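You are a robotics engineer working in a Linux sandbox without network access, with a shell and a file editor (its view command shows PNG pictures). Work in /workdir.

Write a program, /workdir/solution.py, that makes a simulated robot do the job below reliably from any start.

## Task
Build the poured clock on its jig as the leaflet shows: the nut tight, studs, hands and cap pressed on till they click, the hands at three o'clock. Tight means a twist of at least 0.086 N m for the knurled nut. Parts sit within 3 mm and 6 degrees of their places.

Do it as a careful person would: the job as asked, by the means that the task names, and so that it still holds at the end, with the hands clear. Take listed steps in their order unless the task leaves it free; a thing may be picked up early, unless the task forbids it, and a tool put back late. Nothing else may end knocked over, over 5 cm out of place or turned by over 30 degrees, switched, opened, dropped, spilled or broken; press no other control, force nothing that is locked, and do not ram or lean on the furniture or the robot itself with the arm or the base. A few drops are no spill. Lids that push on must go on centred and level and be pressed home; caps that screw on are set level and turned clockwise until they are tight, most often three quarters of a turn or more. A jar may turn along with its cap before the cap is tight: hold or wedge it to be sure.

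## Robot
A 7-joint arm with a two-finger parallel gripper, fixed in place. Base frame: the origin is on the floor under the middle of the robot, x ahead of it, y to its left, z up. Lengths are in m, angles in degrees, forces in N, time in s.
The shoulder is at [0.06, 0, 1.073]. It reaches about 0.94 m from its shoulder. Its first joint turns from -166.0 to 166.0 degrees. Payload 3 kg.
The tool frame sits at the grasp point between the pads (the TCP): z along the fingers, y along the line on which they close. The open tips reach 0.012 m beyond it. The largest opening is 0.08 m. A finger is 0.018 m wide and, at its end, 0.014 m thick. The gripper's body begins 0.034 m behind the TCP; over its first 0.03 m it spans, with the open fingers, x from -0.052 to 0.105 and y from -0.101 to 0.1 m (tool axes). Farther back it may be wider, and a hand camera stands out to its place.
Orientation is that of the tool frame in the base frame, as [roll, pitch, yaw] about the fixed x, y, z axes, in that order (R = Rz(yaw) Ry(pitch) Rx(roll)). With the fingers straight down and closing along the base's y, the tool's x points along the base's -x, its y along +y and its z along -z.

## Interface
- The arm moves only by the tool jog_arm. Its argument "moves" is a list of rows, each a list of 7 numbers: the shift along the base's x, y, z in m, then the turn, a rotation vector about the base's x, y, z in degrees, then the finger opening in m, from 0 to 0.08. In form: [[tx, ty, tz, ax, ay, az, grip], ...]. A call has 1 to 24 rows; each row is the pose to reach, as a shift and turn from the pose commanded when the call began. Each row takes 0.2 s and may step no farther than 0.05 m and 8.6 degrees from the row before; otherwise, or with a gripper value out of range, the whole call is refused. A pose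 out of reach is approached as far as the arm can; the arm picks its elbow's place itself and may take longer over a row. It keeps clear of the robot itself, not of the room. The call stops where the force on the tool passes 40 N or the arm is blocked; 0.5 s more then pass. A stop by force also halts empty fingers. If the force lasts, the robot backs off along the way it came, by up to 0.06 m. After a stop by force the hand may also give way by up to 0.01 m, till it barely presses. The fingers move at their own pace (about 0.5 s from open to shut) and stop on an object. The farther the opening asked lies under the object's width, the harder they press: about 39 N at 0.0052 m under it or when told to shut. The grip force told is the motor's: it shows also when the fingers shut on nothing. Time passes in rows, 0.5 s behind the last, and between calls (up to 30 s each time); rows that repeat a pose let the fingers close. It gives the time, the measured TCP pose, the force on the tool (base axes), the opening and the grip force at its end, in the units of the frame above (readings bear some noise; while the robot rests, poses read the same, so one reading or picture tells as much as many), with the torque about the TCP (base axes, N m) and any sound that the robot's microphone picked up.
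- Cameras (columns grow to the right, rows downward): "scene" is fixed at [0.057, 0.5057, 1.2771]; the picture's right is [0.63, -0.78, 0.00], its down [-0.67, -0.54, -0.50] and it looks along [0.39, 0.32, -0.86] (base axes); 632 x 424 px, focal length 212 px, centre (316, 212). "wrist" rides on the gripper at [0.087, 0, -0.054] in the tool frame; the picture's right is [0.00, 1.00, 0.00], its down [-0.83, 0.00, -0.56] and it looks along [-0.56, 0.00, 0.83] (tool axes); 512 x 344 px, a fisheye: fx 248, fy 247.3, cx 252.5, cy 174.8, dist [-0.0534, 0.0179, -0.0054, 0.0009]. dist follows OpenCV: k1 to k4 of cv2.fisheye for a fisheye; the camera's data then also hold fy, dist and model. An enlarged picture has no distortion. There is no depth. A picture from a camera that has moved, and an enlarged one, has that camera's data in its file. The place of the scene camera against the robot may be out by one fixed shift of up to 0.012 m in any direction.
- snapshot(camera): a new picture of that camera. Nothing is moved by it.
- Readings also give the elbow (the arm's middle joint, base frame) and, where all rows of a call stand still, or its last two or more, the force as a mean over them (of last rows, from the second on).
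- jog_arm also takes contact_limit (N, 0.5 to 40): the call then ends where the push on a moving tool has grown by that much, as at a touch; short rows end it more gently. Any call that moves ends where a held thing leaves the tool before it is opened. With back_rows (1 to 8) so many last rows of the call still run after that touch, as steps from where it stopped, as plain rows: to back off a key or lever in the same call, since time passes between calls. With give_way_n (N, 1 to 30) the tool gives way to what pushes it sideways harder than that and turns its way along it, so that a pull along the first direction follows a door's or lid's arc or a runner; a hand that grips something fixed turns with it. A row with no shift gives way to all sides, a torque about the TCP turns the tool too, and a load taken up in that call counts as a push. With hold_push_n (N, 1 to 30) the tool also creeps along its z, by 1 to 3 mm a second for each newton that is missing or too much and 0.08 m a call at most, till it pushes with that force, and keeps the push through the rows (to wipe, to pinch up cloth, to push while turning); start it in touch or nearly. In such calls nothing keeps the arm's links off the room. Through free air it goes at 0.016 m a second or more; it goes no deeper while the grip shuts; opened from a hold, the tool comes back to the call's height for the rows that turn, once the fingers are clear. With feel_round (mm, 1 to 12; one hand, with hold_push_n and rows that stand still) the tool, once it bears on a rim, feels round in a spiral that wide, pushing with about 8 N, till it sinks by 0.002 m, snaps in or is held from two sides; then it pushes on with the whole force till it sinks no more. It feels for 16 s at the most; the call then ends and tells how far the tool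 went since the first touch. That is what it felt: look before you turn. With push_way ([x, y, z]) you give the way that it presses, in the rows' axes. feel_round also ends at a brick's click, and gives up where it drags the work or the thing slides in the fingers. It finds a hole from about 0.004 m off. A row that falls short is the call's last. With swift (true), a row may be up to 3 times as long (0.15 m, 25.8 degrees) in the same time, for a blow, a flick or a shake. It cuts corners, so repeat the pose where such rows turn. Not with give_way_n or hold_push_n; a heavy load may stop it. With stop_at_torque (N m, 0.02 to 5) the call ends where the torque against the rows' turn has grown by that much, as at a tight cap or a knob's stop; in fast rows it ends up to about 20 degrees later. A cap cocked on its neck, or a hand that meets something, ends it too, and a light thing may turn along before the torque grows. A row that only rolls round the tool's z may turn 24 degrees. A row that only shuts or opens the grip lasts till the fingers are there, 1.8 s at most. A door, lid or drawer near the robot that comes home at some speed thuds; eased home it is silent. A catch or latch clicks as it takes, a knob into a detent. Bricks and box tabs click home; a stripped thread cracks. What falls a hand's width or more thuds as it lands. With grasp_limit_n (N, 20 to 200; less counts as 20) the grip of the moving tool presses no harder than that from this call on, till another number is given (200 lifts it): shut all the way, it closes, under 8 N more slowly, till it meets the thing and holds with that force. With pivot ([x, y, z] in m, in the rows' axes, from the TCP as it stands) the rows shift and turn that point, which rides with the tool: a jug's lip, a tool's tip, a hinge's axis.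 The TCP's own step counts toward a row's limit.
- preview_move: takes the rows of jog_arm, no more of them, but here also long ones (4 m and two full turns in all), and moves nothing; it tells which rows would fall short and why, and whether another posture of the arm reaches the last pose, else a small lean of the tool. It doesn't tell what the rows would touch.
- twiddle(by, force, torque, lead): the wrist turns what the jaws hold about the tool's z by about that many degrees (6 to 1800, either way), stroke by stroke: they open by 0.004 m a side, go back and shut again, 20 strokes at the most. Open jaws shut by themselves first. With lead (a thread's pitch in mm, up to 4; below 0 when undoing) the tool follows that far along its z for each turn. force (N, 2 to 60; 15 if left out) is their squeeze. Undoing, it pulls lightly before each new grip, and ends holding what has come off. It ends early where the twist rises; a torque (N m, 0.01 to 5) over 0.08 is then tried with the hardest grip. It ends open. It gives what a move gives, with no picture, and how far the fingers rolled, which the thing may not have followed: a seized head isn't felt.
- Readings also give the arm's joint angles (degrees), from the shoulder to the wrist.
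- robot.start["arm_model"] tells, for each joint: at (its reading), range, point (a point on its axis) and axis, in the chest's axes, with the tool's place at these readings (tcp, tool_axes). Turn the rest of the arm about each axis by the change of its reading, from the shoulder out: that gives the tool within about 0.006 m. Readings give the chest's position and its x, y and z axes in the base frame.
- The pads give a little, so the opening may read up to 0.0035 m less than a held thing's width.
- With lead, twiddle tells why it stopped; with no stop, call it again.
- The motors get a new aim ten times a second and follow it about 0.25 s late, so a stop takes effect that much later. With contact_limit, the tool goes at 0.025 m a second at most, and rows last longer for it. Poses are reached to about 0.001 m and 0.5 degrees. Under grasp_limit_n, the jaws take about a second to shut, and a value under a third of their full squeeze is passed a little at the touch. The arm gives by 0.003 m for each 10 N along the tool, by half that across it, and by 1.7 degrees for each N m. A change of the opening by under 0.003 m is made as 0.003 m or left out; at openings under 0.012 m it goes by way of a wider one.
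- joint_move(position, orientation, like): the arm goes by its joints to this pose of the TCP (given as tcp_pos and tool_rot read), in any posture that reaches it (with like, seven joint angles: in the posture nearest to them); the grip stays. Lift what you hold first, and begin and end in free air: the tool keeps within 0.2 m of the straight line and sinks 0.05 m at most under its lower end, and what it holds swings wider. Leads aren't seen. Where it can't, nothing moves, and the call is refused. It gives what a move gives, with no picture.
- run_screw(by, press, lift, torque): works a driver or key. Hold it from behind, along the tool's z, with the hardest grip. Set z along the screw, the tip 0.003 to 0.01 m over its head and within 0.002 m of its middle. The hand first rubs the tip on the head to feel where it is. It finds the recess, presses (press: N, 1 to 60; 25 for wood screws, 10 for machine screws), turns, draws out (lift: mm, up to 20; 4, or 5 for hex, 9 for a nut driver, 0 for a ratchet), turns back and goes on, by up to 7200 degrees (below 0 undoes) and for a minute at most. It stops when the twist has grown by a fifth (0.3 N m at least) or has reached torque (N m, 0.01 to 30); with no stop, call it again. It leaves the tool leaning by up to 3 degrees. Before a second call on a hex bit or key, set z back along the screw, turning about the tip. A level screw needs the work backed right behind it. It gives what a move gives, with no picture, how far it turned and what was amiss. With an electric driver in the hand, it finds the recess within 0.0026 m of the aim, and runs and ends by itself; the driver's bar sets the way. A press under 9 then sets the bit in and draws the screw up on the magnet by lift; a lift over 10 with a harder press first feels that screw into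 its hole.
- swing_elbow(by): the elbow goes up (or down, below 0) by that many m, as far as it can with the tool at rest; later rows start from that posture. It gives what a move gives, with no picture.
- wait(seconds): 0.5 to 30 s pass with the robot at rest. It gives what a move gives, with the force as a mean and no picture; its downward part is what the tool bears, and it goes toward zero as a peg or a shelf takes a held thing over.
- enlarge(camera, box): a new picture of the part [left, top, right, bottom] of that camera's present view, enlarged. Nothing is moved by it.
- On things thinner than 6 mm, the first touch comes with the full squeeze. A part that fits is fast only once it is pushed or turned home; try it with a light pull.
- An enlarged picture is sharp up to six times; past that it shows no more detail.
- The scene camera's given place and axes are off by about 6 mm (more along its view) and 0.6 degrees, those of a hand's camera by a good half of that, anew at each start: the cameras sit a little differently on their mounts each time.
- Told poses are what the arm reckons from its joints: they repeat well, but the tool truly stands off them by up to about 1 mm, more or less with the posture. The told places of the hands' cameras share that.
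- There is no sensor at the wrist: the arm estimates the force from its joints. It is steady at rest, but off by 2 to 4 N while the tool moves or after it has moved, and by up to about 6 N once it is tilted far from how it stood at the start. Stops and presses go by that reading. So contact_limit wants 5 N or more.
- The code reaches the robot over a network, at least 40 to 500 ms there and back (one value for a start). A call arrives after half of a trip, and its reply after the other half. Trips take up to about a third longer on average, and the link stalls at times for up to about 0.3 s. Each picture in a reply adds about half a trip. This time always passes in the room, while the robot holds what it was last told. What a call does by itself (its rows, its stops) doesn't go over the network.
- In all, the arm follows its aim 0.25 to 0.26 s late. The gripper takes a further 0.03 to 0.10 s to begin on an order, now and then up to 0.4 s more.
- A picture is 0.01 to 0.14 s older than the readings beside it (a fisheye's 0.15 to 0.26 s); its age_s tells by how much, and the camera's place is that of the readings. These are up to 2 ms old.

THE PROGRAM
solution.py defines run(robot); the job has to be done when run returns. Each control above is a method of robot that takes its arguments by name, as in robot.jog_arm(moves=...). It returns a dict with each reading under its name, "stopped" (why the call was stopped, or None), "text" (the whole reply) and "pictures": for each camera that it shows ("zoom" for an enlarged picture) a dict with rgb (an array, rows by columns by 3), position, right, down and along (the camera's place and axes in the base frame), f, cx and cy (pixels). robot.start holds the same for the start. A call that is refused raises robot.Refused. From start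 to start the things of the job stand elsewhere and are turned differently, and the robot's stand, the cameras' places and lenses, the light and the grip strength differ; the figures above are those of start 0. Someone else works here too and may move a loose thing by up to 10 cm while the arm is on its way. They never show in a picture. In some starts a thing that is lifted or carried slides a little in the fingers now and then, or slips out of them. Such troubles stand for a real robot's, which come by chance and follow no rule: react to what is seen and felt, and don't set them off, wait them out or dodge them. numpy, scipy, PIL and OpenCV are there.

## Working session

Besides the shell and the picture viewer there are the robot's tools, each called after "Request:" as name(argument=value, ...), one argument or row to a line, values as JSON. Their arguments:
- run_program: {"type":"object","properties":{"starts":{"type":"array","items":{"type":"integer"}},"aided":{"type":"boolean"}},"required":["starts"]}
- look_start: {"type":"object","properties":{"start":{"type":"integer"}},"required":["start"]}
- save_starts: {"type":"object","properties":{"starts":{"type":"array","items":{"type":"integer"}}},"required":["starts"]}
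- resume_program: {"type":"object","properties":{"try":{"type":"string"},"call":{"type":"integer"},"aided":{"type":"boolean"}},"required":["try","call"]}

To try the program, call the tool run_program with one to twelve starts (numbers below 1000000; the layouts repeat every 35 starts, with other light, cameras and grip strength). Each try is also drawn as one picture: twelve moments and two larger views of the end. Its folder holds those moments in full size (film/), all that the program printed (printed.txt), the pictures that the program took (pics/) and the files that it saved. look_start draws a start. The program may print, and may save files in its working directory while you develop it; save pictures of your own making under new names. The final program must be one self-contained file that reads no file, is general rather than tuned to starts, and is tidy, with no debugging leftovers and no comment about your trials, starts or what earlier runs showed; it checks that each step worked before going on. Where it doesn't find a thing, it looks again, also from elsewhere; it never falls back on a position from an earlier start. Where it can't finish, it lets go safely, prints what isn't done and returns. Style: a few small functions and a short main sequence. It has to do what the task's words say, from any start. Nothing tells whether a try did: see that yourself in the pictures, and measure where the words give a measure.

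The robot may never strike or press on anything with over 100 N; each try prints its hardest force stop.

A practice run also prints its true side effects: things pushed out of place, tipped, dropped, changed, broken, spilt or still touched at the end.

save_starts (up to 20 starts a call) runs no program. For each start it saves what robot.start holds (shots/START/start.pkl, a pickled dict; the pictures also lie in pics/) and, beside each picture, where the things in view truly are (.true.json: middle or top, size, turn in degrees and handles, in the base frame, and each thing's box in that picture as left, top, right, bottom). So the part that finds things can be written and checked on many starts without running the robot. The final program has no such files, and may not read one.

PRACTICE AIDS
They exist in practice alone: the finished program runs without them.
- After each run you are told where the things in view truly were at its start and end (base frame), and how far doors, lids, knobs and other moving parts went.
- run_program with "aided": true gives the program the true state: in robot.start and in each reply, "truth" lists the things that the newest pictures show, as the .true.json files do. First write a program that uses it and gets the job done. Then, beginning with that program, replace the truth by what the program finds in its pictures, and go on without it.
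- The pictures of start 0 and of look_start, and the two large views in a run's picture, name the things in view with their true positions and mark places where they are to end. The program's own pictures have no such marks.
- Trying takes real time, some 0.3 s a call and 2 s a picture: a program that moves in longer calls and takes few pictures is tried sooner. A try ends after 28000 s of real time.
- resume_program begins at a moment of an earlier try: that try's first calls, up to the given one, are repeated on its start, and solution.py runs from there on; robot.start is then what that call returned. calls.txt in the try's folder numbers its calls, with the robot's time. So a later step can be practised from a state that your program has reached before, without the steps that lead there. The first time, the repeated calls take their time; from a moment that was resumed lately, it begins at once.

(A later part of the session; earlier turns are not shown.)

```bash
cd /workdir && wc -l src/*.py && cat src/a_base.py src/b_see.py
```

```text
  233 src/a_base.py
  189 src/b_see.py
  109 src/c_kit.py
  250 src/d_find.py
  216 src/e_handle.py
  272 src/f_steps.py
 1269 total
"""Builds the poured clock on its jig, step by step as the leaflet shows.

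Lengths are in m, angles in degrees and forces in N. The jig's frame has its origin under the
middle of the nest, x toward three o'clock and y toward twelve.
"""
from contextlib import suppress
from itertools import chain, product
from types import SimpleNamespace as Record

import cv2
import numpy as np
from scipy import ndimage
from scipy.optimize import least_squares
from scipy.signal import fftconvolve
from scipy.spatial.transform import Rotation

UP = np.array([0.0, 0.0, 1.0])
SHOULDER = np.array([0.06, 0.0, 1.073])
REACH = 0.705
TIPS = 0.012
TABLE = 0.740
TRAVEL = 0.850


class Trouble(Exception):
    """A step that did not work out."""


# ---------------------------------------------------------------- geometry

def unit(degrees):
    a = np.radians(degrees)
    return np.stack([np.cos(a), np.sin(a), 0 * a], -1)


def bearing(v):
    return np.degrees(np.arctan2(v[1], v[0]))


def wrap(degrees, period=360):
    return (degrees + period / 2) % period - period / 2


def flat(v):
    return np.linalg.norm(np.asarray(v)[..., :2], axis=-1)


def at_height(point, z):
    return np.array([point[0], point[1], z])


def turned(*rotvec):
    return cv2.Rodrigues(np.radians(rotvec))[0]


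def rotvec(axes):
    return Rotation.from_matrix(axes).as_rotvec(degrees=True)


def grid(xs, ys, z, step):
    """Points all over a level rectangle, as rows and columns."""
    x, y = np.meshgrid(*[np.linspace(a, b, round((b - a) / step) + 1) for a, b in (xs, ys)])
    return np.stack([x, y, np.full_like(x, z)], -1)


class Pose:
    """A place and three axes; pose @ x takes points or poses out of its frame, pose + v shifts it."""

    def __init__(self, pos=(0, 0, 0), axes=np.eye(3)):
        self.pos, self.axes = np.array(pos, float), axes
        self.yaw = bearing(axes[:, 0])

    def __matmul__(self, other):
        if isinstance(other, Pose):
            return Pose(self @ other.pos, self.axes @ other.axes)
        return self.pos + np.asarray(other) @ self.axes.T

    def __add__(self, shift):
        return Pose(self.pos + shift, self.axes)

    def inverse(self):
        return Pose(-self.pos @ self.axes, self.axes.T)

    def nudged(self, change):
        """Shifted along and turned about its own axes."""
        return self @ Pose(change[:3], turned(*change[3:]))

    def apart(self, other):
        """The distance and the angle to another pose."""
        return np.linalg.norm(self.pos - other.pos), np.linalg.norm(rotvec(self.axes.T @ other.axes))

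    def tilt(self):
        return np.degrees(np.arccos(min(self.axes[2, 2], 1)))


def level(pos, yaw=0.0):
    return Pose(pos, turned(0, 0, yaw))


def tool_axes(yaw, pitch=0.0, roll=0.0):
    """Fingers down with the camera looking along yaw; pitch raises the camera's side."""
    return turned(0, 0, yaw) @ turned(0, 180 + pitch, 0) @ turned(roll, 0, 0)


# ---------------------------------------------------------------- the arm

def attitude(tool):
    """The tool's lean about x and y, and its yaw."""
    axis = np.cross(tool.axes[:, 2], UP)
    lean = axis / (flat(axis) + 1e-12) * np.degrees(np.arctan2(flat(axis), -tool.axes[2, 2]))
    return np.array([lean[0], lean[1], bearing(turned(*-lean) @ tool.axes[:, 1]) - 90])


def wrist_turn(tool):
    """How far the last joint stands from the middle of its range."""
    return wrap(attitude(tool)[2] - bearing(tool.pos - SHOULDER) - 45)


def overreach(tool):
    flange = tool @ [0, 0, -0.207] - SHOULDER
    outward = flange - tool.axes[:, 2] * (flange @ tool.axes[:, 2])
    return np.linalg.norm(flange - 0.088 * outward / np.linalg.norm(outward)) - REACH


def within_reach(tool, point):
    """The pose, leant toward the shoulder about a point as far as the arm's length calls for."""
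    turn = turned(*2 * unit(bearing(point - SHOULDER) - 90))
    for _ in range(20):
        if overreach(tool) > 0:
            tool = Pose(point + turn @ (tool.pos - point), turn @ tool.axes)
    return tool


def clearances(tool, opening, points):
    """How far the points stay from the fingers, their roots, the body, the camera and the wrist."""
    half = opening / 2
    lows = np.array([[-0.009], [-0.012], [-0.024], [-0.054], [-0.06]])
    highs = np.array([[0.009, half + 0.014, TIPS], [0.012, half + 0.028, -0.008], [0.024, 0.102, -0.035],
                      [0.112, 0.025, -0.042], [0.06, 0.09, -0.1]])
    x, y, z = (tool.inverse() @ points).T
    gaps = [lows - x, x - highs[:, :1], np.abs(y) - highs[:, 1:2], z - highs[:, 2:]]
    return np.max(gaps, axis=0).min(axis=1, initial=1.0)


def path(start, goal, step, unwind=False):
    """Poses on the straight way; with unwind the tool turns the way that the last joint has room for."""
    first, way = attitude(start), goal.pos - start.pos
    turn = wrap(attitude(goal) - first)
    if unwind:
        swing = wrist_turn(goal) - wrist_turn(start)
        turn[2] = swing + wrap(turn[2] - swing)
    count = int(max(np.linalg.norm(way) / step, np.linalg.norm(turn) / 7.5)) + 1
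    states = np.linspace([*start.pos, *first], [*goal.pos, *first + turn], count + 1)[1:]
    return [Pose(state[:3], turned(*state[3:5], 0) @ tool_axes(state[5])) for state in states]


def raised(pose, z):
    return pose + max(z - pose.pos[2], 0) * UP


class Arm:
    """Moves the tool. aim is its commanded pose, pose its measured one; things are clouds of points to avoid."""

    def __init__(self, robot):
        self.robot, self.heard, self.things = robot, '', {}
        self.read(robot.start)
        self.aim, self.grip, self.rests = self.pose, min(self.opening, 0.08), 0

    def read(self, reply):
        self.reply, self.opening = reply, reply['opening']
        self.pose = Pose(reply['tcp_pos'], Rotation.from_euler('xyz', reply['tool_rot'], degrees=True).as_matrix())
        self.heard += str(reply.get('heard', ''))

    def obstacles(self):
        return np.concatenate([np.zeros((0, 3)), *self.things.values()])

    def is_clear(self, tool, opening=0.08):
        return clearances(tool, opening, self.obstacles()).min() > 0.01

    def follow(self, steps, **options):
        """Runs through (pose, opening) steps; tells whether the last one was reached."""
        for first in range(0, len(steps), 24):
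            some = steps[first:first + 24]
            rows = [[*pose.pos - self.aim.pos, *rotvec(pose.axes @ self.aim.axes.T), grip] for pose, grip in some]
            self.read(self.robot.jog_arm(moves=np.array(rows).tolist(), **options))
            self.aim, self.grip = some[-1]
            if self.reply['stopped'] or 'out of reach' in self.reply['text'] or 'hold_push_n' in options:
                self.aim, self.rests = self.pose, 0
                if 'left the tool' in str(self.reply['stopped']):
                    raise Trouble('it slipped out of the fingers')
                return False
        return True

    def move(self, goal, step=0.02, rest=0, **options):
        return self.follow([(pose, self.grip) for pose in path(self.aim, goal, step) + [goal] * rest], **options)

        self.follow([(self.aim, opening)] * 3)

    def sink(self, goal, limit=7):
        """Goes down to a pose, slowly at the end, and stops at a touch; gives how far over the pose it is then."""
        near = goal + np.clip(self.aim.pos[2] - goal.pos[2], 0, 0.008) * UP
        poses = path(self.aim, near, 0.005) + path(near, goal, 0.0015)
        self.follow([(pose, self.grip) for pose in poses], contact_limit=limit)
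        return self.pose.pos[2] - goal.pos[2]

    def settle(self):
        """Draws the aim toward the pose that is measured in free air, since the two part at each touch."""
        self.rests += 1
        gap = self.aim.inverse() @ self.pose
        self.aim = self.aim.nudged(np.r_[gap.pos, rotvec(gap.axes)] / min(self.rests, 6))

    def rise(self, z=TRAVEL):
        if self.pose.pos[2] < z - 0.005 and self.move(raised(self.aim, z), rest=1):
            self.settle()

    def unwind(self):
        """Rolls the hand to the middle of the last joint's range."""
        roll = np.mean(self.robot.start['arm_model']['range'][6]) - self.reply['joint angles'][6]
        self.follow([(self.aim @ level((0, 0, 0), angle), self.grip) for angle in np.linspace(0, roll, int(abs(roll) / 8) + 2)])

    def go(self, poses, grip):
        if not self.follow([(pose, grip) for pose in poses + poses[-1:]]):
            raise Trouble('the arm did not get where it was sent')
        self.settle()

    def travel(self, goal, grip=None):
        """Takes the empty hand to a pose by way of a height that clears the things on the table."""
        for z in np.arange(TRAVEL, 1.0, 0.015):
            if all(map(self.is_clear, path(raised(self.aim, z), raised(goal, z), 0.045, True))):
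                break
        self.rise(z)
        self.go(path(self.aim, raised(goal, z), 0.045, True) + path(raised(goal, z), goal, 0.02), grip or self.grip)


# ---------------------------------------------------------------- pictures

def lens(picture, v):
    """Pixels of points that are given in the camera's axes."""
    if picture.get('model') == 'fisheye':
        side = flat(v) + 1e-12
        angle = np.minimum(np.arctan2(side, v[..., 2]), 1.5)
        scale = angle * np.polyval([*picture['dist'][::-1], 1], angle ** 2) / side
    else:
        scale = 1 / np.maximum(v[..., 2], 1e-4)
    focal, middle = [picture['f'], picture.get('fy', picture['f'])], np.array([picture['cx'], picture['cy']])
    return v[..., :2] * scale[..., None] * focal + middle - 0.5


def camera_pose(picture):
    axes = np.array([picture['right'], picture['down'], picture['along']]).T
    return Pose(picture['position'], Rotation.from_matrix(axes).as_matrix())


class View:
    """A picture as tones: redness and blueness against the table's colour, and brightness."""

    def __init__(self, picture, camera, table=None):
        self.picture, self.camera = picture, camera
        red, green, blue = np.log(cv2.GaussianBlur(picture['rgb'].astype(np.float32), (0, 0), 0.6) + 8).transpose(2, 0, 1)
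        self.image = np.dstack([red - green, blue - green, green])
        greenish = (red - green < -0.1) & (green > 4)
        self.table = np.median(self.image[greenish], axis=0) * [1, 1, 0] if table is None else table
        self.image -= self.table

    def pixels(self, points):
        return lens(self.picture, self.camera.inverse() @ points)

    def sample(self, uv):
        return cv2.remap(self.image, uv.astype(np.float32), None, cv2.INTER_LINEAR, borderValue=(0, 0, 4.8)).transpose(2, 0, 1)

    def tones(self, points):
        return self.sample(self.pixels(points))


def ramp(value, zero, one):
    return np.clip((value - zero) / (one - zero), 0, 1)


# For each colour: how well tones suit it, and a measure that drops across a thing's outline.
GOLD = Record(share=lambda r, b, y: ramp(b, -0.3, -0.5) * ramp(y, 3.6, 3.9),
              shade=lambda r, b, y: 0.5 * r - np.maximum(b, -0.6))
WHITE = Record(share=lambda r, b, y: ramp(b - r, -0.32, -0.22) * ramp(r, 0.06, 0.13) * ramp(y, 4.3, 4.6),
               shade=lambda r, b, y: 2 * np.minimum(r, b - r + 0.35) + 0.5 * y)
CREAM = Record(share=lambda r, b, y: ramp(y + b, 4.6, 4.9) * ramp(r, 0.03, 0.1), shade=lambda r, b, y: y + b)
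BLACK = Record(share=lambda r, b, y: ramp(y, 4.6, 4.3) * ramp(r, 0.03, 0.1), shade=lambda r, b, y: -y)
SOOT = Record(share=lambda r, b, y: ramp(y, 4.7, 4.2) * ramp(b - r, -0.35, -0.25) * ramp(r, 0.03, 0.1), shade=BLACK.shade)
DARK = Record(share=lambda r, b, y: ramp(y, 4.8, 3.5), shade=BLACK.shade)
BRIGHT = Record(shade=lambda r, b, y: y)
UNLIKE_OUTSIDE = Record(shade=lambda r, b, y: np.abs(y - y[:, -2:-1]) + 2 * np.abs(r - r[:, -2:-1]))
WOOD = Record(share=lambda r, b, y: ramp(b - r, -0.22, -0.32) * ramp(y, 4.2, 4.5))
NOT_TABLE = Record(share=lambda r, b, y: ramp(np.hypot(r, b), 0.07, 0.14))
WOOD_ON_TABLE = Record(share=lambda *tones: WOOD.share(*tones) + NOT_TABLE.share(*tones) / 2)


class Eye:
    """The camera on the hand."""

    def __init__(self, arm):
        self.arm, self.table = arm, None
        self.optics = arm.robot.start['pictures']['wrist']
        self.told = self.mount = arm.pose.inverse() @ camera_pose(self.optics)

    def enlarge(self, box):
        picture = self.arm.robot.enlarge(camera='wrist', box=[int(b) for b in box])['pictures']['zoom']
        tool = Pose(self.arm.pose.pos, camera_pose(picture).axes @ self.told.axes.T)
        view = View(picture, tool @ self.mount, self.table)
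        self.table, view.tool = view.table, tool
        return view

    def zoom(self, point, radius):
        """An enlarged picture of the surroundings of a point."""
        ring = point + radius * unit(np.arange(0, 360, 30.0))
        uv = lens(self.optics, (self.arm.pose @ self.mount).inverse() @ ring)
        size = np.array(self.optics['rgb'].shape[1::-1])
        middle, half = np.clip((uv.min(0) + uv.max(0)) / 2, 20, size - 20), max(np.ptp(uv, axis=0).max() / 2, 20)
        return self.enlarge(np.clip([middle - half, middle + half], 0, size).ravel())


# ---------------------------------------------------------------- finding shapes

def around(point, radius, step):
    return point + grid((-radius, radius), (-radius, radius), 0, step)


def footprint(kind, axes, step):
    """A kernel that gives 1 where the kind's colour fills its outline from above, and not the margin."""
    margin = round(kind.margin / step)
    half = int(kind.size / step) + margin + 2
    inside = np.zeros((2 * half + 1, 2 * half + 1), np.uint8)
    for value, solids in ((1, kind.solids), (0, kind.holes)):
        for solid in solids:
            corners = ((solid @ axes.T)[:, :2] / step + half) * 16
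            cv2.fillConvexPoly(inside, cv2.convexHull(corners.astype(np.int32)), value, shift=4)
    rim = cv2.dilate(inside, cv2.getStructuringElement(cv2.MORPH_ELLIPSE, (2 * margin + 1,) * 2)) - inside
    return (inside / inside.sum() - rim / rim.sum()).astype(np.float32)


def matches(views, kind, point, radius, step, postures, heights=(0,)):
    """(score, pose) of the places round a point that look like the kind, best first."""
    kernels = np.array([footprint(kind, axes, step) for axes in postures])
    half = kernels.shape[1] // 2
    planes = [around(point + z * UP, radius + half * step, step) for z in heights]
    seen = np.float32([np.mean([kind.colour.share(*view.tones(plane)) for view in views], axis=0) for plane in planes])
    scores = np.stack([fftconvolve(seen, kernel[None, ::-1, ::-1], 'valid', axes=(1, 2)) for kernel in kernels], 1)
    best, found = scores.max(axis=(0, 1)), []
    for row, column in np.argwhere((best == ndimage.maximum_filter(best, 2 * half // 3)) & (best > 0.25)):
        height, posture = divmod(scores[..., row, column].argmax(), len(postures))
        found.append((best[row, column], Pose(planes[height][row + half, column + half], postures[posture])))
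    return sorted(found, key=lambda match: -match[0])


def outline(view, solids):
    """Marks along the solids' joint outline in a picture: their weights on all corners, and their normals."""
    pixels = [view.pixels(solid).astype(np.float32) for solid in solids]
    hulls = [cv2.convexHull(uv, returnPoints=False)[:, 0] for uv in pixels]
    firsts = np.cumsum([0] + [len(solid) for solid in solids])
    size = np.array(view.image.shape[1::-1])
    weights, normals = [], []
    for k, (corners, a) in enumerate(zip(pixels, hulls)):
        b = np.roll(a, -1)
        sides = corners[b] - corners[a]
        ends = np.cumsum(flat(sides))
        spots = np.linspace(0, ends[-1], int(np.clip(ends[-1] / 4, 24, 300)), endpoint=False)
        side = np.searchsorted(ends, spots, side='right')
        share = 1 - (ends[side] - spots) / flat(sides)[side]
        uv = corners[a[side]] + share[:, None] * sides[side]
        free = np.all((uv > 3) & (uv < size - 4), axis=1)
        for other in set(range(len(solids))) - {k}:
            hull = pixels[other][hulls[other]]
            free &= [cv2.pointPolygonTest(hull, (x, y), True) < -2 for x, y in uv.tolist()]
        mix = np.zeros((len(spots), firsts[-1]))
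        mix[np.arange(len(spots)), firsts[k] + a[side]] = 1 - share
        mix[np.arange(len(spots)), firsts[k] + b[side]] = share
        weights.append(mix[free])
        normals.append((sides[side] / flat(sides)[side, None] @ [[0, -1], [1, 0]])[free])
    return np.concatenate(weights), np.concatenate(normals)


def trace(view, kind, pose, reach):
    """The edges that a picture shows within reach of the outline of a kind in this pose."""
    mix, normals = outline(view, [pose @ solid for solid in kind.solids])
    if not len(mix):
        return None
    marks = mix @ np.concatenate(kind.solids)
    scale = (view.camera.inverse() @ pose @ marks)[:, 2] / view.picture['f']
    across = np.linspace(-1, 1, 41)
    steps = across * np.maximum(reach / scale, 3)[:, None]
    uv = view.pixels(pose @ marks)
    lines = uv[:, None] + steps[..., None] * normals[:, None]
    strips = [view.sample(lines + shift * normals[:, None, ::-1] * [1, -1]) for shift in (-1.5, 0, 1.5)]
    drop = -ndimage.gaussian_filter1d(kind.colour.shade(*np.mean(strips, axis=0)), 1.5, axis=1, order=1) * (1 - across ** 2 / 2)
    near = np.abs(np.arange(41) - drop.argmax(1)[:, None]) < 5
    peak = np.maximum(drop - drop.max(1, keepdims=True) / 2, 0) * near + 1e-12
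    found = uv + normals * ((peak * steps).sum(1) / peak.sum(1))[:, None]
    return Record(view=view, marks=marks, found=found, pull=normals * scale[:, None], contrast=ramp((drop * near).sum(1), 0, 0.15))


def fit(views, kind, guess, spread, reaches=(0.003, 0.001, 0.0006)):
    """The pose whose outline suits the pictures, and the share of that outline which they show.

    spread tells how far the pose may stray from the guess along and about its own axes. A seventh value
    lets the pictures disagree as they would if the camera were slightly turned on its mount."""
    def pose_in(view, trial):
        return guess.nudged(trial[:6] * spread) + 0.01 * trial[6] * np.cross(UP, view.camera.pos - middle)

    def gaps(trial):
        return np.concatenate([((t.view.pixels(pose_in(t.view, trial) @ t.marks) - t.found) * t.pull).sum(1) for t in traces])

    values, middle = np.zeros(7), np.mean([view.camera.pos for view in views], axis=0)
    for reach in reaches:
        traces = list(filter(None, [trace(view, kind, pose_in(view, values), reach) for view in views]))
        if not traces:
            return guess, 0.0
        contrast, gap, change = np.concatenate([t.contrast for t in traces]), gaps(values), np.zeros(7)
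        slopes = np.array([(gaps(values + d) - gap) * 100 for d in np.eye(7) / 100]).T
        for leeway in reach * np.array([1, 0.5, 0.3, 0.2, 0.15, 0.15]):
            trust = (contrast / (1 + ((gap + slopes @ change) / leeway) ** 2) ** 2)[:, None] * slopes / 0.0005 ** 2
            change = -np.linalg.solve(trust.T @ slopes + np.eye(7), trust.T @ gap + values)
        values = values + change
    pixel = np.concatenate([flat(t.pull) for t in traces])
    return guess.nudged(values[:6] * spread), np.mean(contrast * (np.abs(gaps(values)) < 0.00025 + pixel))
```

```bash
cd /workdir && cat src/c_kit.py src/d_find.py
```

```text
# ---------------------------------------------------------------- the kit

def disc(radius, *heights, at=(0.0, 0.0)):
    """Corners of a disc, or with two heights of a cylinder."""
    return np.concatenate([radius * unit(np.arange(0, 360, 10.0)) + [*at, z] for z in heights])


def block(xs, ys, zs):
    return np.array(list(product(xs, ys, zs)))


def all_round(step, axes=np.eye(3)):
    return [turned(0, 0, yaw) @ axes for yaw in range(0, 360, step)]


def grips(width, tips=-0.0015, turns=range(0, 360, 15), x=0.0):
    """Ways to grip a part: the tool's yaw, the width between the pads, and where the fingertips go."""
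    return [(turn, width, np.array([x, 0, tips])) for turn in turns]


def kind(name, colour, solids, holes=(), margin=0.003, postures=(np.eye(3),), **traits):
    """A kind of thing, made of convex solids. A part's origin is the middle of where it is gripped.

    squeeze: the opening asked to hold it; seat: its origin's height once it is fitted; snug: how far over
    its seat it first bears when it has found its way in; tipped: by how much it has fallen over."""
    corners = np.concatenate(solids)
    traits = {'squeeze': 0.0, 'snug': 0.002, 'tipped': 0, **traits}
    return Record(name=name, colour=colour, solids=solids, holes=holes, margin=margin, postures=postures,
                  corners=corners, size=np.linalg.norm(corners, axis=1).max(), top=corners[:, 2].max(),
                  bottom=corners[:, 2].min(), width=np.ptp(corners[:, 1]), **traits)


def fallen(upright, tipped):
    """The kind tipped over by so many degrees, with its foot toward x."""
    solids = [solid @ turned(0, tipped, 0) for solid in upright.solids]
    corners, ways = np.concatenate(solids), []
    for turn in range(0, 360, 15):
        across, along = unit(turn + 90.0), unit(float(turn))
        low, high = np.percentile(corners @ across, (0, 100))
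        tips = (low + high) / 2 * across + 0.002 * along[0] * along + (corners[:, 2].min() + 0.002) * UP
        ways.append((turn, high - low, tips))
    return kind(upright.name, upright.colour, solids, postures=all_round(10), tipped=tipped,
                grips=ways + grips(0.009, 0.0032, (90, 270)) * (tipped == 90),
                foot=upright.bottom * turned(0, tipped, 0)[2])


def on_its_head(upright):
    return kind(upright.name, upright.colour, [solid * [1, 1, -1] for solid in upright.solids],
                grips=upright.grips, tipped=180, foot=np.array([upright.width / 2, 0, 0]))


def ring(name, colour, width, thickness, tips, **traits):
    return kind(name, colour, [disc(width / 2, -thickness / 2, thickness / 2)], [disc(0.0042, 0)],
                grips=grips(width, tips), **traits)


def stud(name, colour, width, plain):
    """plain: how little the brightness varies over its top."""
    head = np.concatenate([disc(width / 2, -0.0045, 0.0037), disc(width / 2 - 0.0008, 0.0045)])
    peg = np.concatenate([disc(0.0025, -0.0045, -0.0097), disc(0.0015, -0.0115)])
    return kind(name, colour, [head, peg], grips=grips(width), seat=0.7895, snug=0.0059, plain=plain)


def hand(name, length, bore, seat):
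    widths = (0.006, 0.003), (0.72 * length, 0.0045), (length, 0.0004)
    blade = np.concatenate([block([x], (-y, y), (-0.001, 0.001)) for x, y in widths])
    return kind(name, WHITE, [disc(0.007, -0.003, 0.003), blade], [disc(bore / 2, 0)], postures=all_round(6),
                grips=grips(0.014, -0.0025, (0, 180)), seat=seat, snug=0.005)


RACK_TOP, PLATE_TOP, NEST_TOP, REST_TOP = 0.754, 0.758, 0.763, 0.772
CASE_TOP, FACE_TOP, SPINDLE_TOP = 0.774, 0.785, 0.816
WALLS = [block(xs, ys, (-0.005, 0)) for xs, ys in (
    ((-0.034, 0.034), (-0.034, -0.029)), ((-0.034, -0.029), (-0.034, 0.034)), ((0.029, 0.034), (-0.034, 0.034)),
    ((-0.034, -0.0095), (0.029, 0.034)), ((0.0095, 0.034), (0.029, 0.034)))]
POSTS = [disc(radius, -0.005, top, at=(side * x, y)) for side in (-1, 1) for radius, top, x, y in (
    (0.006, 0.0125, 0.031, 0.0664), (0.006, 0.0125, 0.0707, 0.019), (0.006, 0.0125, 0.046, -0.046), (0.004, 0.025, 0.0288, -0.081))]
POSTS.append(disc(0.006, -0.005, 0.0125, at=(0, -0.08)))
NEST = kind('nest', BLACK, WALLS + POSTS, margin=0.006, postures=all_round(3))
PLATE = kind('jig', WOOD_ON_TABLE, [block((-0.085, 0.085), (-0.095, 0.095), [0])], margin=0.03, postures=all_round(15)[:12])
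LEAFLET_FOOT = kind('leaflet', NOT_TABLE, [block((-0.12, 0.12), (0, 0.01), [0])], margin=0.01)
RACK_HOLE = kind('hole', DARK, [disc(0.0032, 0)], margin=0.004)

HOURS = 0.06 * unit(90 - 30.0 * np.arange(13))
HALVES = [np.concatenate([disc(0.0625, -0.008, 0, at=(x, 0.0292)), block([0], [-0.1034], (-0.008, 0))]) for x in (-0.0442, 0.0442)]
FACE = kind('face', BLACK, HALVES, margin=0.015, postures=all_round(5))
RINGS = kind('face', CREAM, [disc(0.0046, 0) + mark for mark in HOURS[1:]], [disc(0.0027, 0) + mark for mark in HOURS[1:]])
RING = kind('ring', CREAM, [disc(0.0046, 0)])

CASE = np.concatenate([block((-0.028, 0.028), (-0.0265, 0.0265), (-0.0163, -0.0033)),
                       block((-0.0265, 0.0265), (-0.028, 0.028), (-0.0163, -0.0033)),
                       block((-0.0265, 0.0265), (-0.0265, 0.0265), (-0.0178, -0.0018))])
MOVEMENT = kind('movement', BLACK, [CASE], margin=0.006, postures=all_round(6)[:15], grips=grips(0.008, 0.003), seat=0.7754)
SPINDLE = kind('spindle', BRIGHT, [disc(0.004, 0.013, 0.020), disc(0.00275, 0.020, 0.0295), disc(0.0017, 0.0295, 0.042)])
TAB_HOLE = kind('tab', UNLIKE_OUTSIDE, [disc(0.004, -0.0152, at=(0, 0.0402))])
RUBBER = ring('rubber washer', SOOT, 0.028, 0.003, tips=-0.003, squeeze=0.024, seat=0.7755)
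BRASS = ring('brass washer', GOLD, 0.020, 0.0016, tips=-0.0023, squeeze=0.0165, seat=0.7858)
NUT = ring('nut', GOLD, 0.0218, 0.008, tips=-0.003, seat=0.7903)
GOLD_STUD = stud('gold stud', GOLD, 0.015, 0.045)
WHITE_STUD = stud('white stud', WHITE, 0.012, 0.024)
WHITE_STUDS = kind('studs', WHITE, [WHITE_STUD.solids[0] + HOURS[hour] for hour in range(12) if hour % 3])
HOUR_HAND = hand('hour hand', 0.040, 0.0055, 0.7992)
MINUTE_HAND = hand('minute hand', 0.054, 0.0034, 0.8065)
CAP = kind('cap', GOLD, [np.concatenate([disc(0.006, -0.0045, 0.0045), disc(0.002, 0.0063)])],
           grips=grips(0.012, -0.002), seat=0.815, snug=0.004)
FALLEN = [fallen(GOLD_STUD, 90), fallen(GOLD_STUD, 50), fallen(WHITE_STUD, 90), fallen(WHITE_STUD, 57), fallen(CAP, 90)]
PARTS = [MOVEMENT, RUBBER, BRASS, NUT, GOLD_STUD, WHITE_STUD, HOUR_HAND, MINUTE_HAND, CAP, *FALLEN]


# ---------------------------------------------------------------- looking for things

SPOTS = [(0.0, 0.06), (0.27, 0.06), (0.27, -0.12), (0.0, -0.12), (-0.25, -0.12), (-0.25, 0.04)]
SPREAD = np.array([0.002, 0.002, 0.003, 1.5, 1.5, 4.0])
LOOSE = np.array([0.003, 0.003, 0.005, 20.0, 20.0, 6.0])


class Bench:
    """The arm and its camera, with what is known of the work."""

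    def __init__(self, robot):
        self.arm = Arm(robot)
        self.eye = Eye(self.arm)
        self.jig = self.spindle = self.face = self.held = self.left_at = None
        self.surveys, self.fitted, self.sag = {}, [], 0.0

    def look(self, point, radius, height=0.15, lean=20, pitch=0, side=0.0, turn=0):
        """A picture of a point's surroundings, seen from this high and lean degrees off the vertical."""
        yaw = self.jig.yaw + 90 + turn
        sight = UP - np.tan(np.radians(lean)) * unit(yaw) + side / height * unit(yaw - 90)
        axes = tool_axes(yaw, pitch)
        for rise in np.arange(height, height + 0.2, 0.01):
            tool = within_reach(Pose(point + rise * sight - axes @ self.eye.mount.pos, axes), point)
            if self.arm.is_clear(tool):
                break
        self.arm.travel(tool)
        return self.eye.zoom(point, radius)

    def stereo(self, point, radius):
        return [self.look(point, radius, side=side) for side in (-0.04, 0.04)]

    def survey(self, spot):
        self.surveys[spot] = self.look(self.jig @ [*spot, 0.755], 0.2, height=0.36, lean=3, pitch=20)

    def is_loose(self, point):
        return all(flat(point - place) > 0.01 for place in self.fitted)

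    def sightings(self, spot, kind, z=0.755):
        """(score, pose) of what looks like a loose thing of this kind in the last survey from a spot."""
        view, middle, found = self.surveys[spot], self.jig @ [*spot, z], []
        face, leaflet = (self.arm.things.get(name, UP[None]) for name in ('face', 'leaflet'))
        painted = view.pixels(face), view.pixels(leaflet)
        for score, pose in matches([view], kind, middle, 0.22, max(kind.margin / 3, kind.size / 27), kind.postures):
            on_face, on_leaflet = (flat(pixels - view.pixels(pose.pos)).min() < 8 for pixels in painted)
            if on_face and kind is not FACE:
                ray = view.camera.pos - pose.pos
                score, pose = 0.85 * score, pose + ray * (face[0, 2] + kind.top - z) / ray[2]
            if np.abs((pose.pos - middle) @ self.jig.axes).max() < 0.165 and not on_leaflet and self.is_loose(pose.pos):
                found.append((score, pose))
        return sorted(found, key=lambda sighting: -sighting[0])

    def search(self, kind, z=0.755):
        """Yields what may be the kind. It looks anew from each spot, the most promising first."""
        def promise(spot):
            return max([score for score, _ in self.sightings(spot, kind, z)], default=0)

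        tried = []
        for least in (0.55, 0.25):
            for spot in sorted(self.surveys, key=promise, reverse=True):
                with suppress(Trouble):
                    self.survey(spot)
                for score, pose in self.sightings(spot, kind, z)[:4]:
                    if score > least and all(flat(pose.pos - place) > 0.008 for place in tried):
                        tried.append(pose.pos)
                        yield pose


def find_jig(bench):
    """Takes the jig from the scene camera's picture, then its nest from close by."""
    for attempt in range(3):
        scene = bench.arm.robot.snapshot(camera='scene')['pictures']['scene']
        plates = matches([View(scene, camera_pose(scene))], PLATE, at_height(SHOULDER, PLATE_TOP), 0.85, 0.006, PLATE.postures)
        for _, plate in plates[attempt:attempt + 1]:
            bench.jig = level(plate.pos, bearing(plate.pos - SHOULDER) - 105)
            view = bench.look(plate.pos, 0.18, height=0.34, lean=3, pitch=20)
            for score, nest in matches([view], NEST, at_height(plate.pos, NEST_TOP), 0.09, 0.002, NEST.postures)[:1]:
                if score > 0.3:
                    return place_jig(bench, nest)
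    raise Trouble('the jig was not found')


def place_jig(bench, nest):
    bench.jig = level(at_height(nest.pos, 0), nest.yaw)
    plate = grid((-0.085, 0.085), (-0.1, 0.09), PLATE_TOP, 0.006).reshape(-1, 3)
    lugs = grid((-0.105, 0.105), (-0.016, 0.006), TABLE + 0.007, 0.005).reshape(-1, 3)
    bench.arm.things['jig'] = bench.jig @ np.concatenate([plate, lugs, np.concatenate(POSTS)[::3] + NEST_TOP * UP])


def measure_jig(bench):
    guess = bench.jig + NEST_TOP * UP
    views = [bench.look(guess.pos, 0.1, height=0.22, lean=5, pitch=20, turn=turn) for turn in (0, 90)]
    nest, quality = fit(views, NEST, guess, [0.004, 0.004, 0.0005, 0.01, 0.01, 2], (0.005, 0.003, 0.001, 0.0006))
    if quality < 0.3:
        raise Trouble('the nest does not show where it should')
    place_jig(bench, nest)


def find_leaflet(bench):
    """The leaflet leans back from a foot line behind the jig."""
    postures = [turned(0, 0, bench.jig.yaw + yaw) for yaw in range(-14, 15)]
    slope = grid((-0.5, 0.5), (0, 0.2), 0, 0.008).reshape(-1, 3)
    slope[:, 2] = slope[:, 1] / 0.72
    feet = matches([bench.surveys[SPOTS[0]]], LEAFLET_FOOT, bench.jig @ [0.03, 0.19, TABLE], 0.055, 0.002, postures)
    bench.arm.things['leaflet'] = (feet[0][1] if feet else bench.jig @ Pose([0, 0.15, TABLE])) @ slope


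def face_points(face):
    points = grid((-0.11, 0.11), (-0.11, 0.1), 0, 0.005).reshape(-1, 3)
    hulls = [cv2.convexHull(half[:, :2].astype(np.float32)) for half in HALVES]
    return face @ [p for p in points if any(cv2.pointPolygonTest(hull, tuple(p[:2]), True) > -0.002 for hull in hulls)]


def ring_pose(views, guess):
    """The face's pose by the white rings round its twelve holes."""
    postures = [turned(0, 0, guess.yaw + yaw) for yaw in (-3, -1.5, 0, 1.5, 3)]
    for _, rough in matches(views, RINGS, guess.pos, 0.015, 0.001, postures, np.arange(-3, 4) * 0.003)[:1]:
        pose, quality = fit(views, RINGS, rough, [0.002, 0.002, 0.003, 1, 1, 1], (0.0015, 0.0008, 0.0005))
        if quality > 0.6:
            return pose
    raise Trouble('the face does not show where it should')


def find_face(bench):
    """The face on its rest, by its outline."""
    for rough in bench.search(FACE, REST_TOP + 0.008):
        view = bench.look(rough.pos, 0.13, height=0.26, lean=5, pitch=20)
        for _, rough in matches([view], FACE, rough.pos, 0.03, 0.003, FACE.postures)[:1]:
            face, quality = fit([view], FACE, rough, [0.005, 0.005, 0.004, 0.01, 0.01, 4], (0.006, 0.003, 0.0015))
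            if quality > 0.25:
                face = level(at_height(face.pos, REST_TOP + 0.008), face.yaw)
                bench.arm.things['face'] = face_points(face)
                return face
    raise Trouble('the face was not found')


def calibrate(bench):
    """Finds how the camera truly sits on the hand, from the face's rings seen from all sides."""
    face, eye = find_face(bench), bench.eye
    views = [bench.look(face.pos, 0.075, *stand) for stand in (
        (0.16, 20, 0, 0, -60), (0.21, 0, 20, 0, 0), (0.15, 20, 0, -0.06, 0), (0.15, 20, 0, 0.06, 0), (0.14, 25, 0, 0, 60), (0.17, 20, 0, 0, 140))]
    seen = [view.pixels(ring_pose([view], face) @ HOURS) for view in views]

    def gaps(v):
        mount, marks = eye.told.nudged(v[:6]), face.nudged([v[6], v[7], 0, 0, 0, v[8]]) @ HOURS
        errors = [(lens(view.picture, (view.tool @ mount).inverse() @ marks) - uv) / view.picture['f'] for view, uv in zip(views, seen)]
        return np.concatenate([np.ravel(errors), v[:3] / 10, v[3:6] / 1000])

    best = least_squares(gaps, np.zeros(9), x_scale=[0.001] * 3 + [0.3] * 3 + [0.001, 0.001, 1])
    if np.std(best.fun) > 0.003:
        raise Trouble('the face moved between the pictures')
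    eye.mount = eye.told.nudged(best.x[:6])


def tab_side(views, movement):
    """The movement's pose with its y axis toward the tab."""
    poses = [movement @ Pose(axes=axes) for axes in all_round(90)]
    return max(poses, key=lambda pose: fit(views, TAB_HOLE, pose, [0.001, 0.001, 0.002, 0.01, 0.01, 0.01], (0.0015, 0.0008))[1])


def best_fit(views, kind, rough):
    """The pose near a rough one that suits the pictures best; one that leans has to suit them clearly better."""
    pose, quality = fit(views, kind, rough, SPREAD)
    fits = [(level(pose.pos, pose.yaw), quality)]
    if quality < 0.85 and not kind.tipped:
        for lean in (0, 0), (25, 0), (-25, 0), (0, 25), (0, -25):
            pose, quality = fit(views, kind, rough.nudged([0, 0, 0, *lean, 0]), LOOSE, np.linspace(0.005, 0.0006, 6))
            fits.append((pose, quality - 0.15))
    return max(fits, key=lambda found: found[1])


def stands_on_its_head(stud):
    """Tells it from the stud's height, or from the peg that shows where its plain top should be."""
    tops = [view.tones(around(stud.pose @ [0, 0, stud.kind.top], 0.003, 0.0003))[2] for view in stud.views]
    roughness = min(np.std(top - ndimage.gaussian_filter(top, 4)) for top in tops)
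    return stud.pose.tilt() < 15 and (stud.pose.pos[2] < TABLE + 0.0075 or roughness > stud.kind.plain)


def examine(bench, kind, point):
    """The part that stands or lies near a point, if it is more like this kind than like any other."""
    views, parts = bench.stereo(point, kind.size + 0.025), []
    for shape in [shape for shape in PARTS if shape.colour is kind.colour]:
        step = max(shape.margin / 5, shape.size / 35)
        roughs = [rough for _, rough in matches(views, shape, point, 0.015, step, shape.postures, np.arange(-4, 7) * 0.004)]
        for rough in [rough for rough in roughs if bench.is_loose(rough.pos) or flat(rough.pos - point) < 0.004][:1]:
            pose, quality = best_fit(views, shape, rough)
            pose = tab_side(views, pose) if kind is MOVEMENT else pose
            parts.append(Record(kind=shape, pose=pose, views=views, quality=quality - 0.04 * bool(shape.tipped)))
    part = max(parts, key=lambda part: part.quality, default=None)
    if not part or part.quality < 0.55 or part.kind.name != kind.name:
        return None
    if hasattr(part.kind, 'plain') and stands_on_its_head(part):
        part.kind, part.pose = on_its_head(part.kind), level(part.pose.pos - 0.0008 * UP)
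    return part


def find(bench, kind, goal):
    """A loose part of this kind. After trouble it may be at its goal, or near where the hand left it."""
    left_at, bench.left_at = bench.left_at, None
    first = []
    if left_at is not None:
        bench.survey(tuple((bench.jig.inverse() @ left_at)[:2]))
        first = [Pose(goal)] if flat(left_at - goal) < 0.02 else []
    for sighting in chain(first, bench.search(kind)):
        with suppress(Trouble):
            part = examine(bench, kind, sighting.pos)
            if part:
                return part
    raise Trouble(f'no {kind.name} was found')


def on_wood(view, point):
    return WOOD.share(*view.tones(point + disc(0.012, 0)[None])).mean() > 0.6


def free_rack_hole(bench):
    """An empty hole in the rack, one toward its front if it may be."""
    for middle in (0.2, -0.03), (0.2, -0.09), (0.2, 0.05):
        view = bench.look(bench.jig @ [*middle, RACK_TOP], 0.14, height=0.25, lean=3, pitch=20)
        holes = matches([view], RACK_HOLE, bench.jig @ [*middle, RACK_TOP], 0.12, 0.001, RACK_HOLE.postures)
        places = [bench.jig.inverse() @ hole.pos for score, hole in holes if score > 0.4 and on_wood(view, hole.pos)]
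        for place in sorted([place for place in places if 0.14 < place[0] < 0.275], key=lambda place: place[1]):
            guess = Pose(bench.jig @ place)
            hole, quality = fit(bench.stereo(guess.pos, 0.02), RACK_HOLE, guess, [0.002, 0.002, 0.001, 0.01, 0.01, 0.01])
            if quality > 0.55 and abs(hole.pos[2] - RACK_TOP) < 0.002:
                return at_height(hole.pos, RACK_TOP)
    raise Trouble('the rack shows no free hole')


def open_spot(bench):
    """A place on the table in front of the jig where no part lies."""
    spots = [bench.jig @ [x, -0.175, TABLE] for x in (0, -0.05, 0.05, -0.1)]
    view = bench.look(spots[0], 0.13, height=0.25, lean=3, pitch=20)
    tones = [view.tones(around(spot, 0.03, 0.002)) for spot in spots]
    return spots[np.argmin([round(50 * (GOLD.share(*there) + WHITE.share(*there)).mean()) for there in tones])]


def clutter(bench, part):
    """Points on the wood and the other parts that the pictures show beside a part; the jig's flat lugs are none."""
    points = []
    for z, colours in ((RACK_TOP, [WOOD]), (part.pose.pos[2] + 0.003, [GOLD, WHITE])):
        plane = around(at_height(part.pose.pos, z), 0.035, 0.0015)
        taken = np.min([sum(colour.share(*view.tones(plane)) for colour in colours) for view in part.views], axis=0) > 0.6
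        lugs = np.all(np.abs((bench.jig.inverse() @ plane)[..., :2] + [0, 0.005]) < [0.11, 0.016], axis=-1)
        points += list(plane[ndimage.binary_opening(taken) & ~lugs])
    for view, solid in product(part.views, part.kind.solids):
        hull = cv2.convexHull(view.pixels(part.pose @ solid).astype(np.float32))
        points = [p for p in points if cv2.pointPolygonTest(hull, tuple(view.pixels(p)), True) < -5]
    return np.reshape(points, (-1, 3))
```

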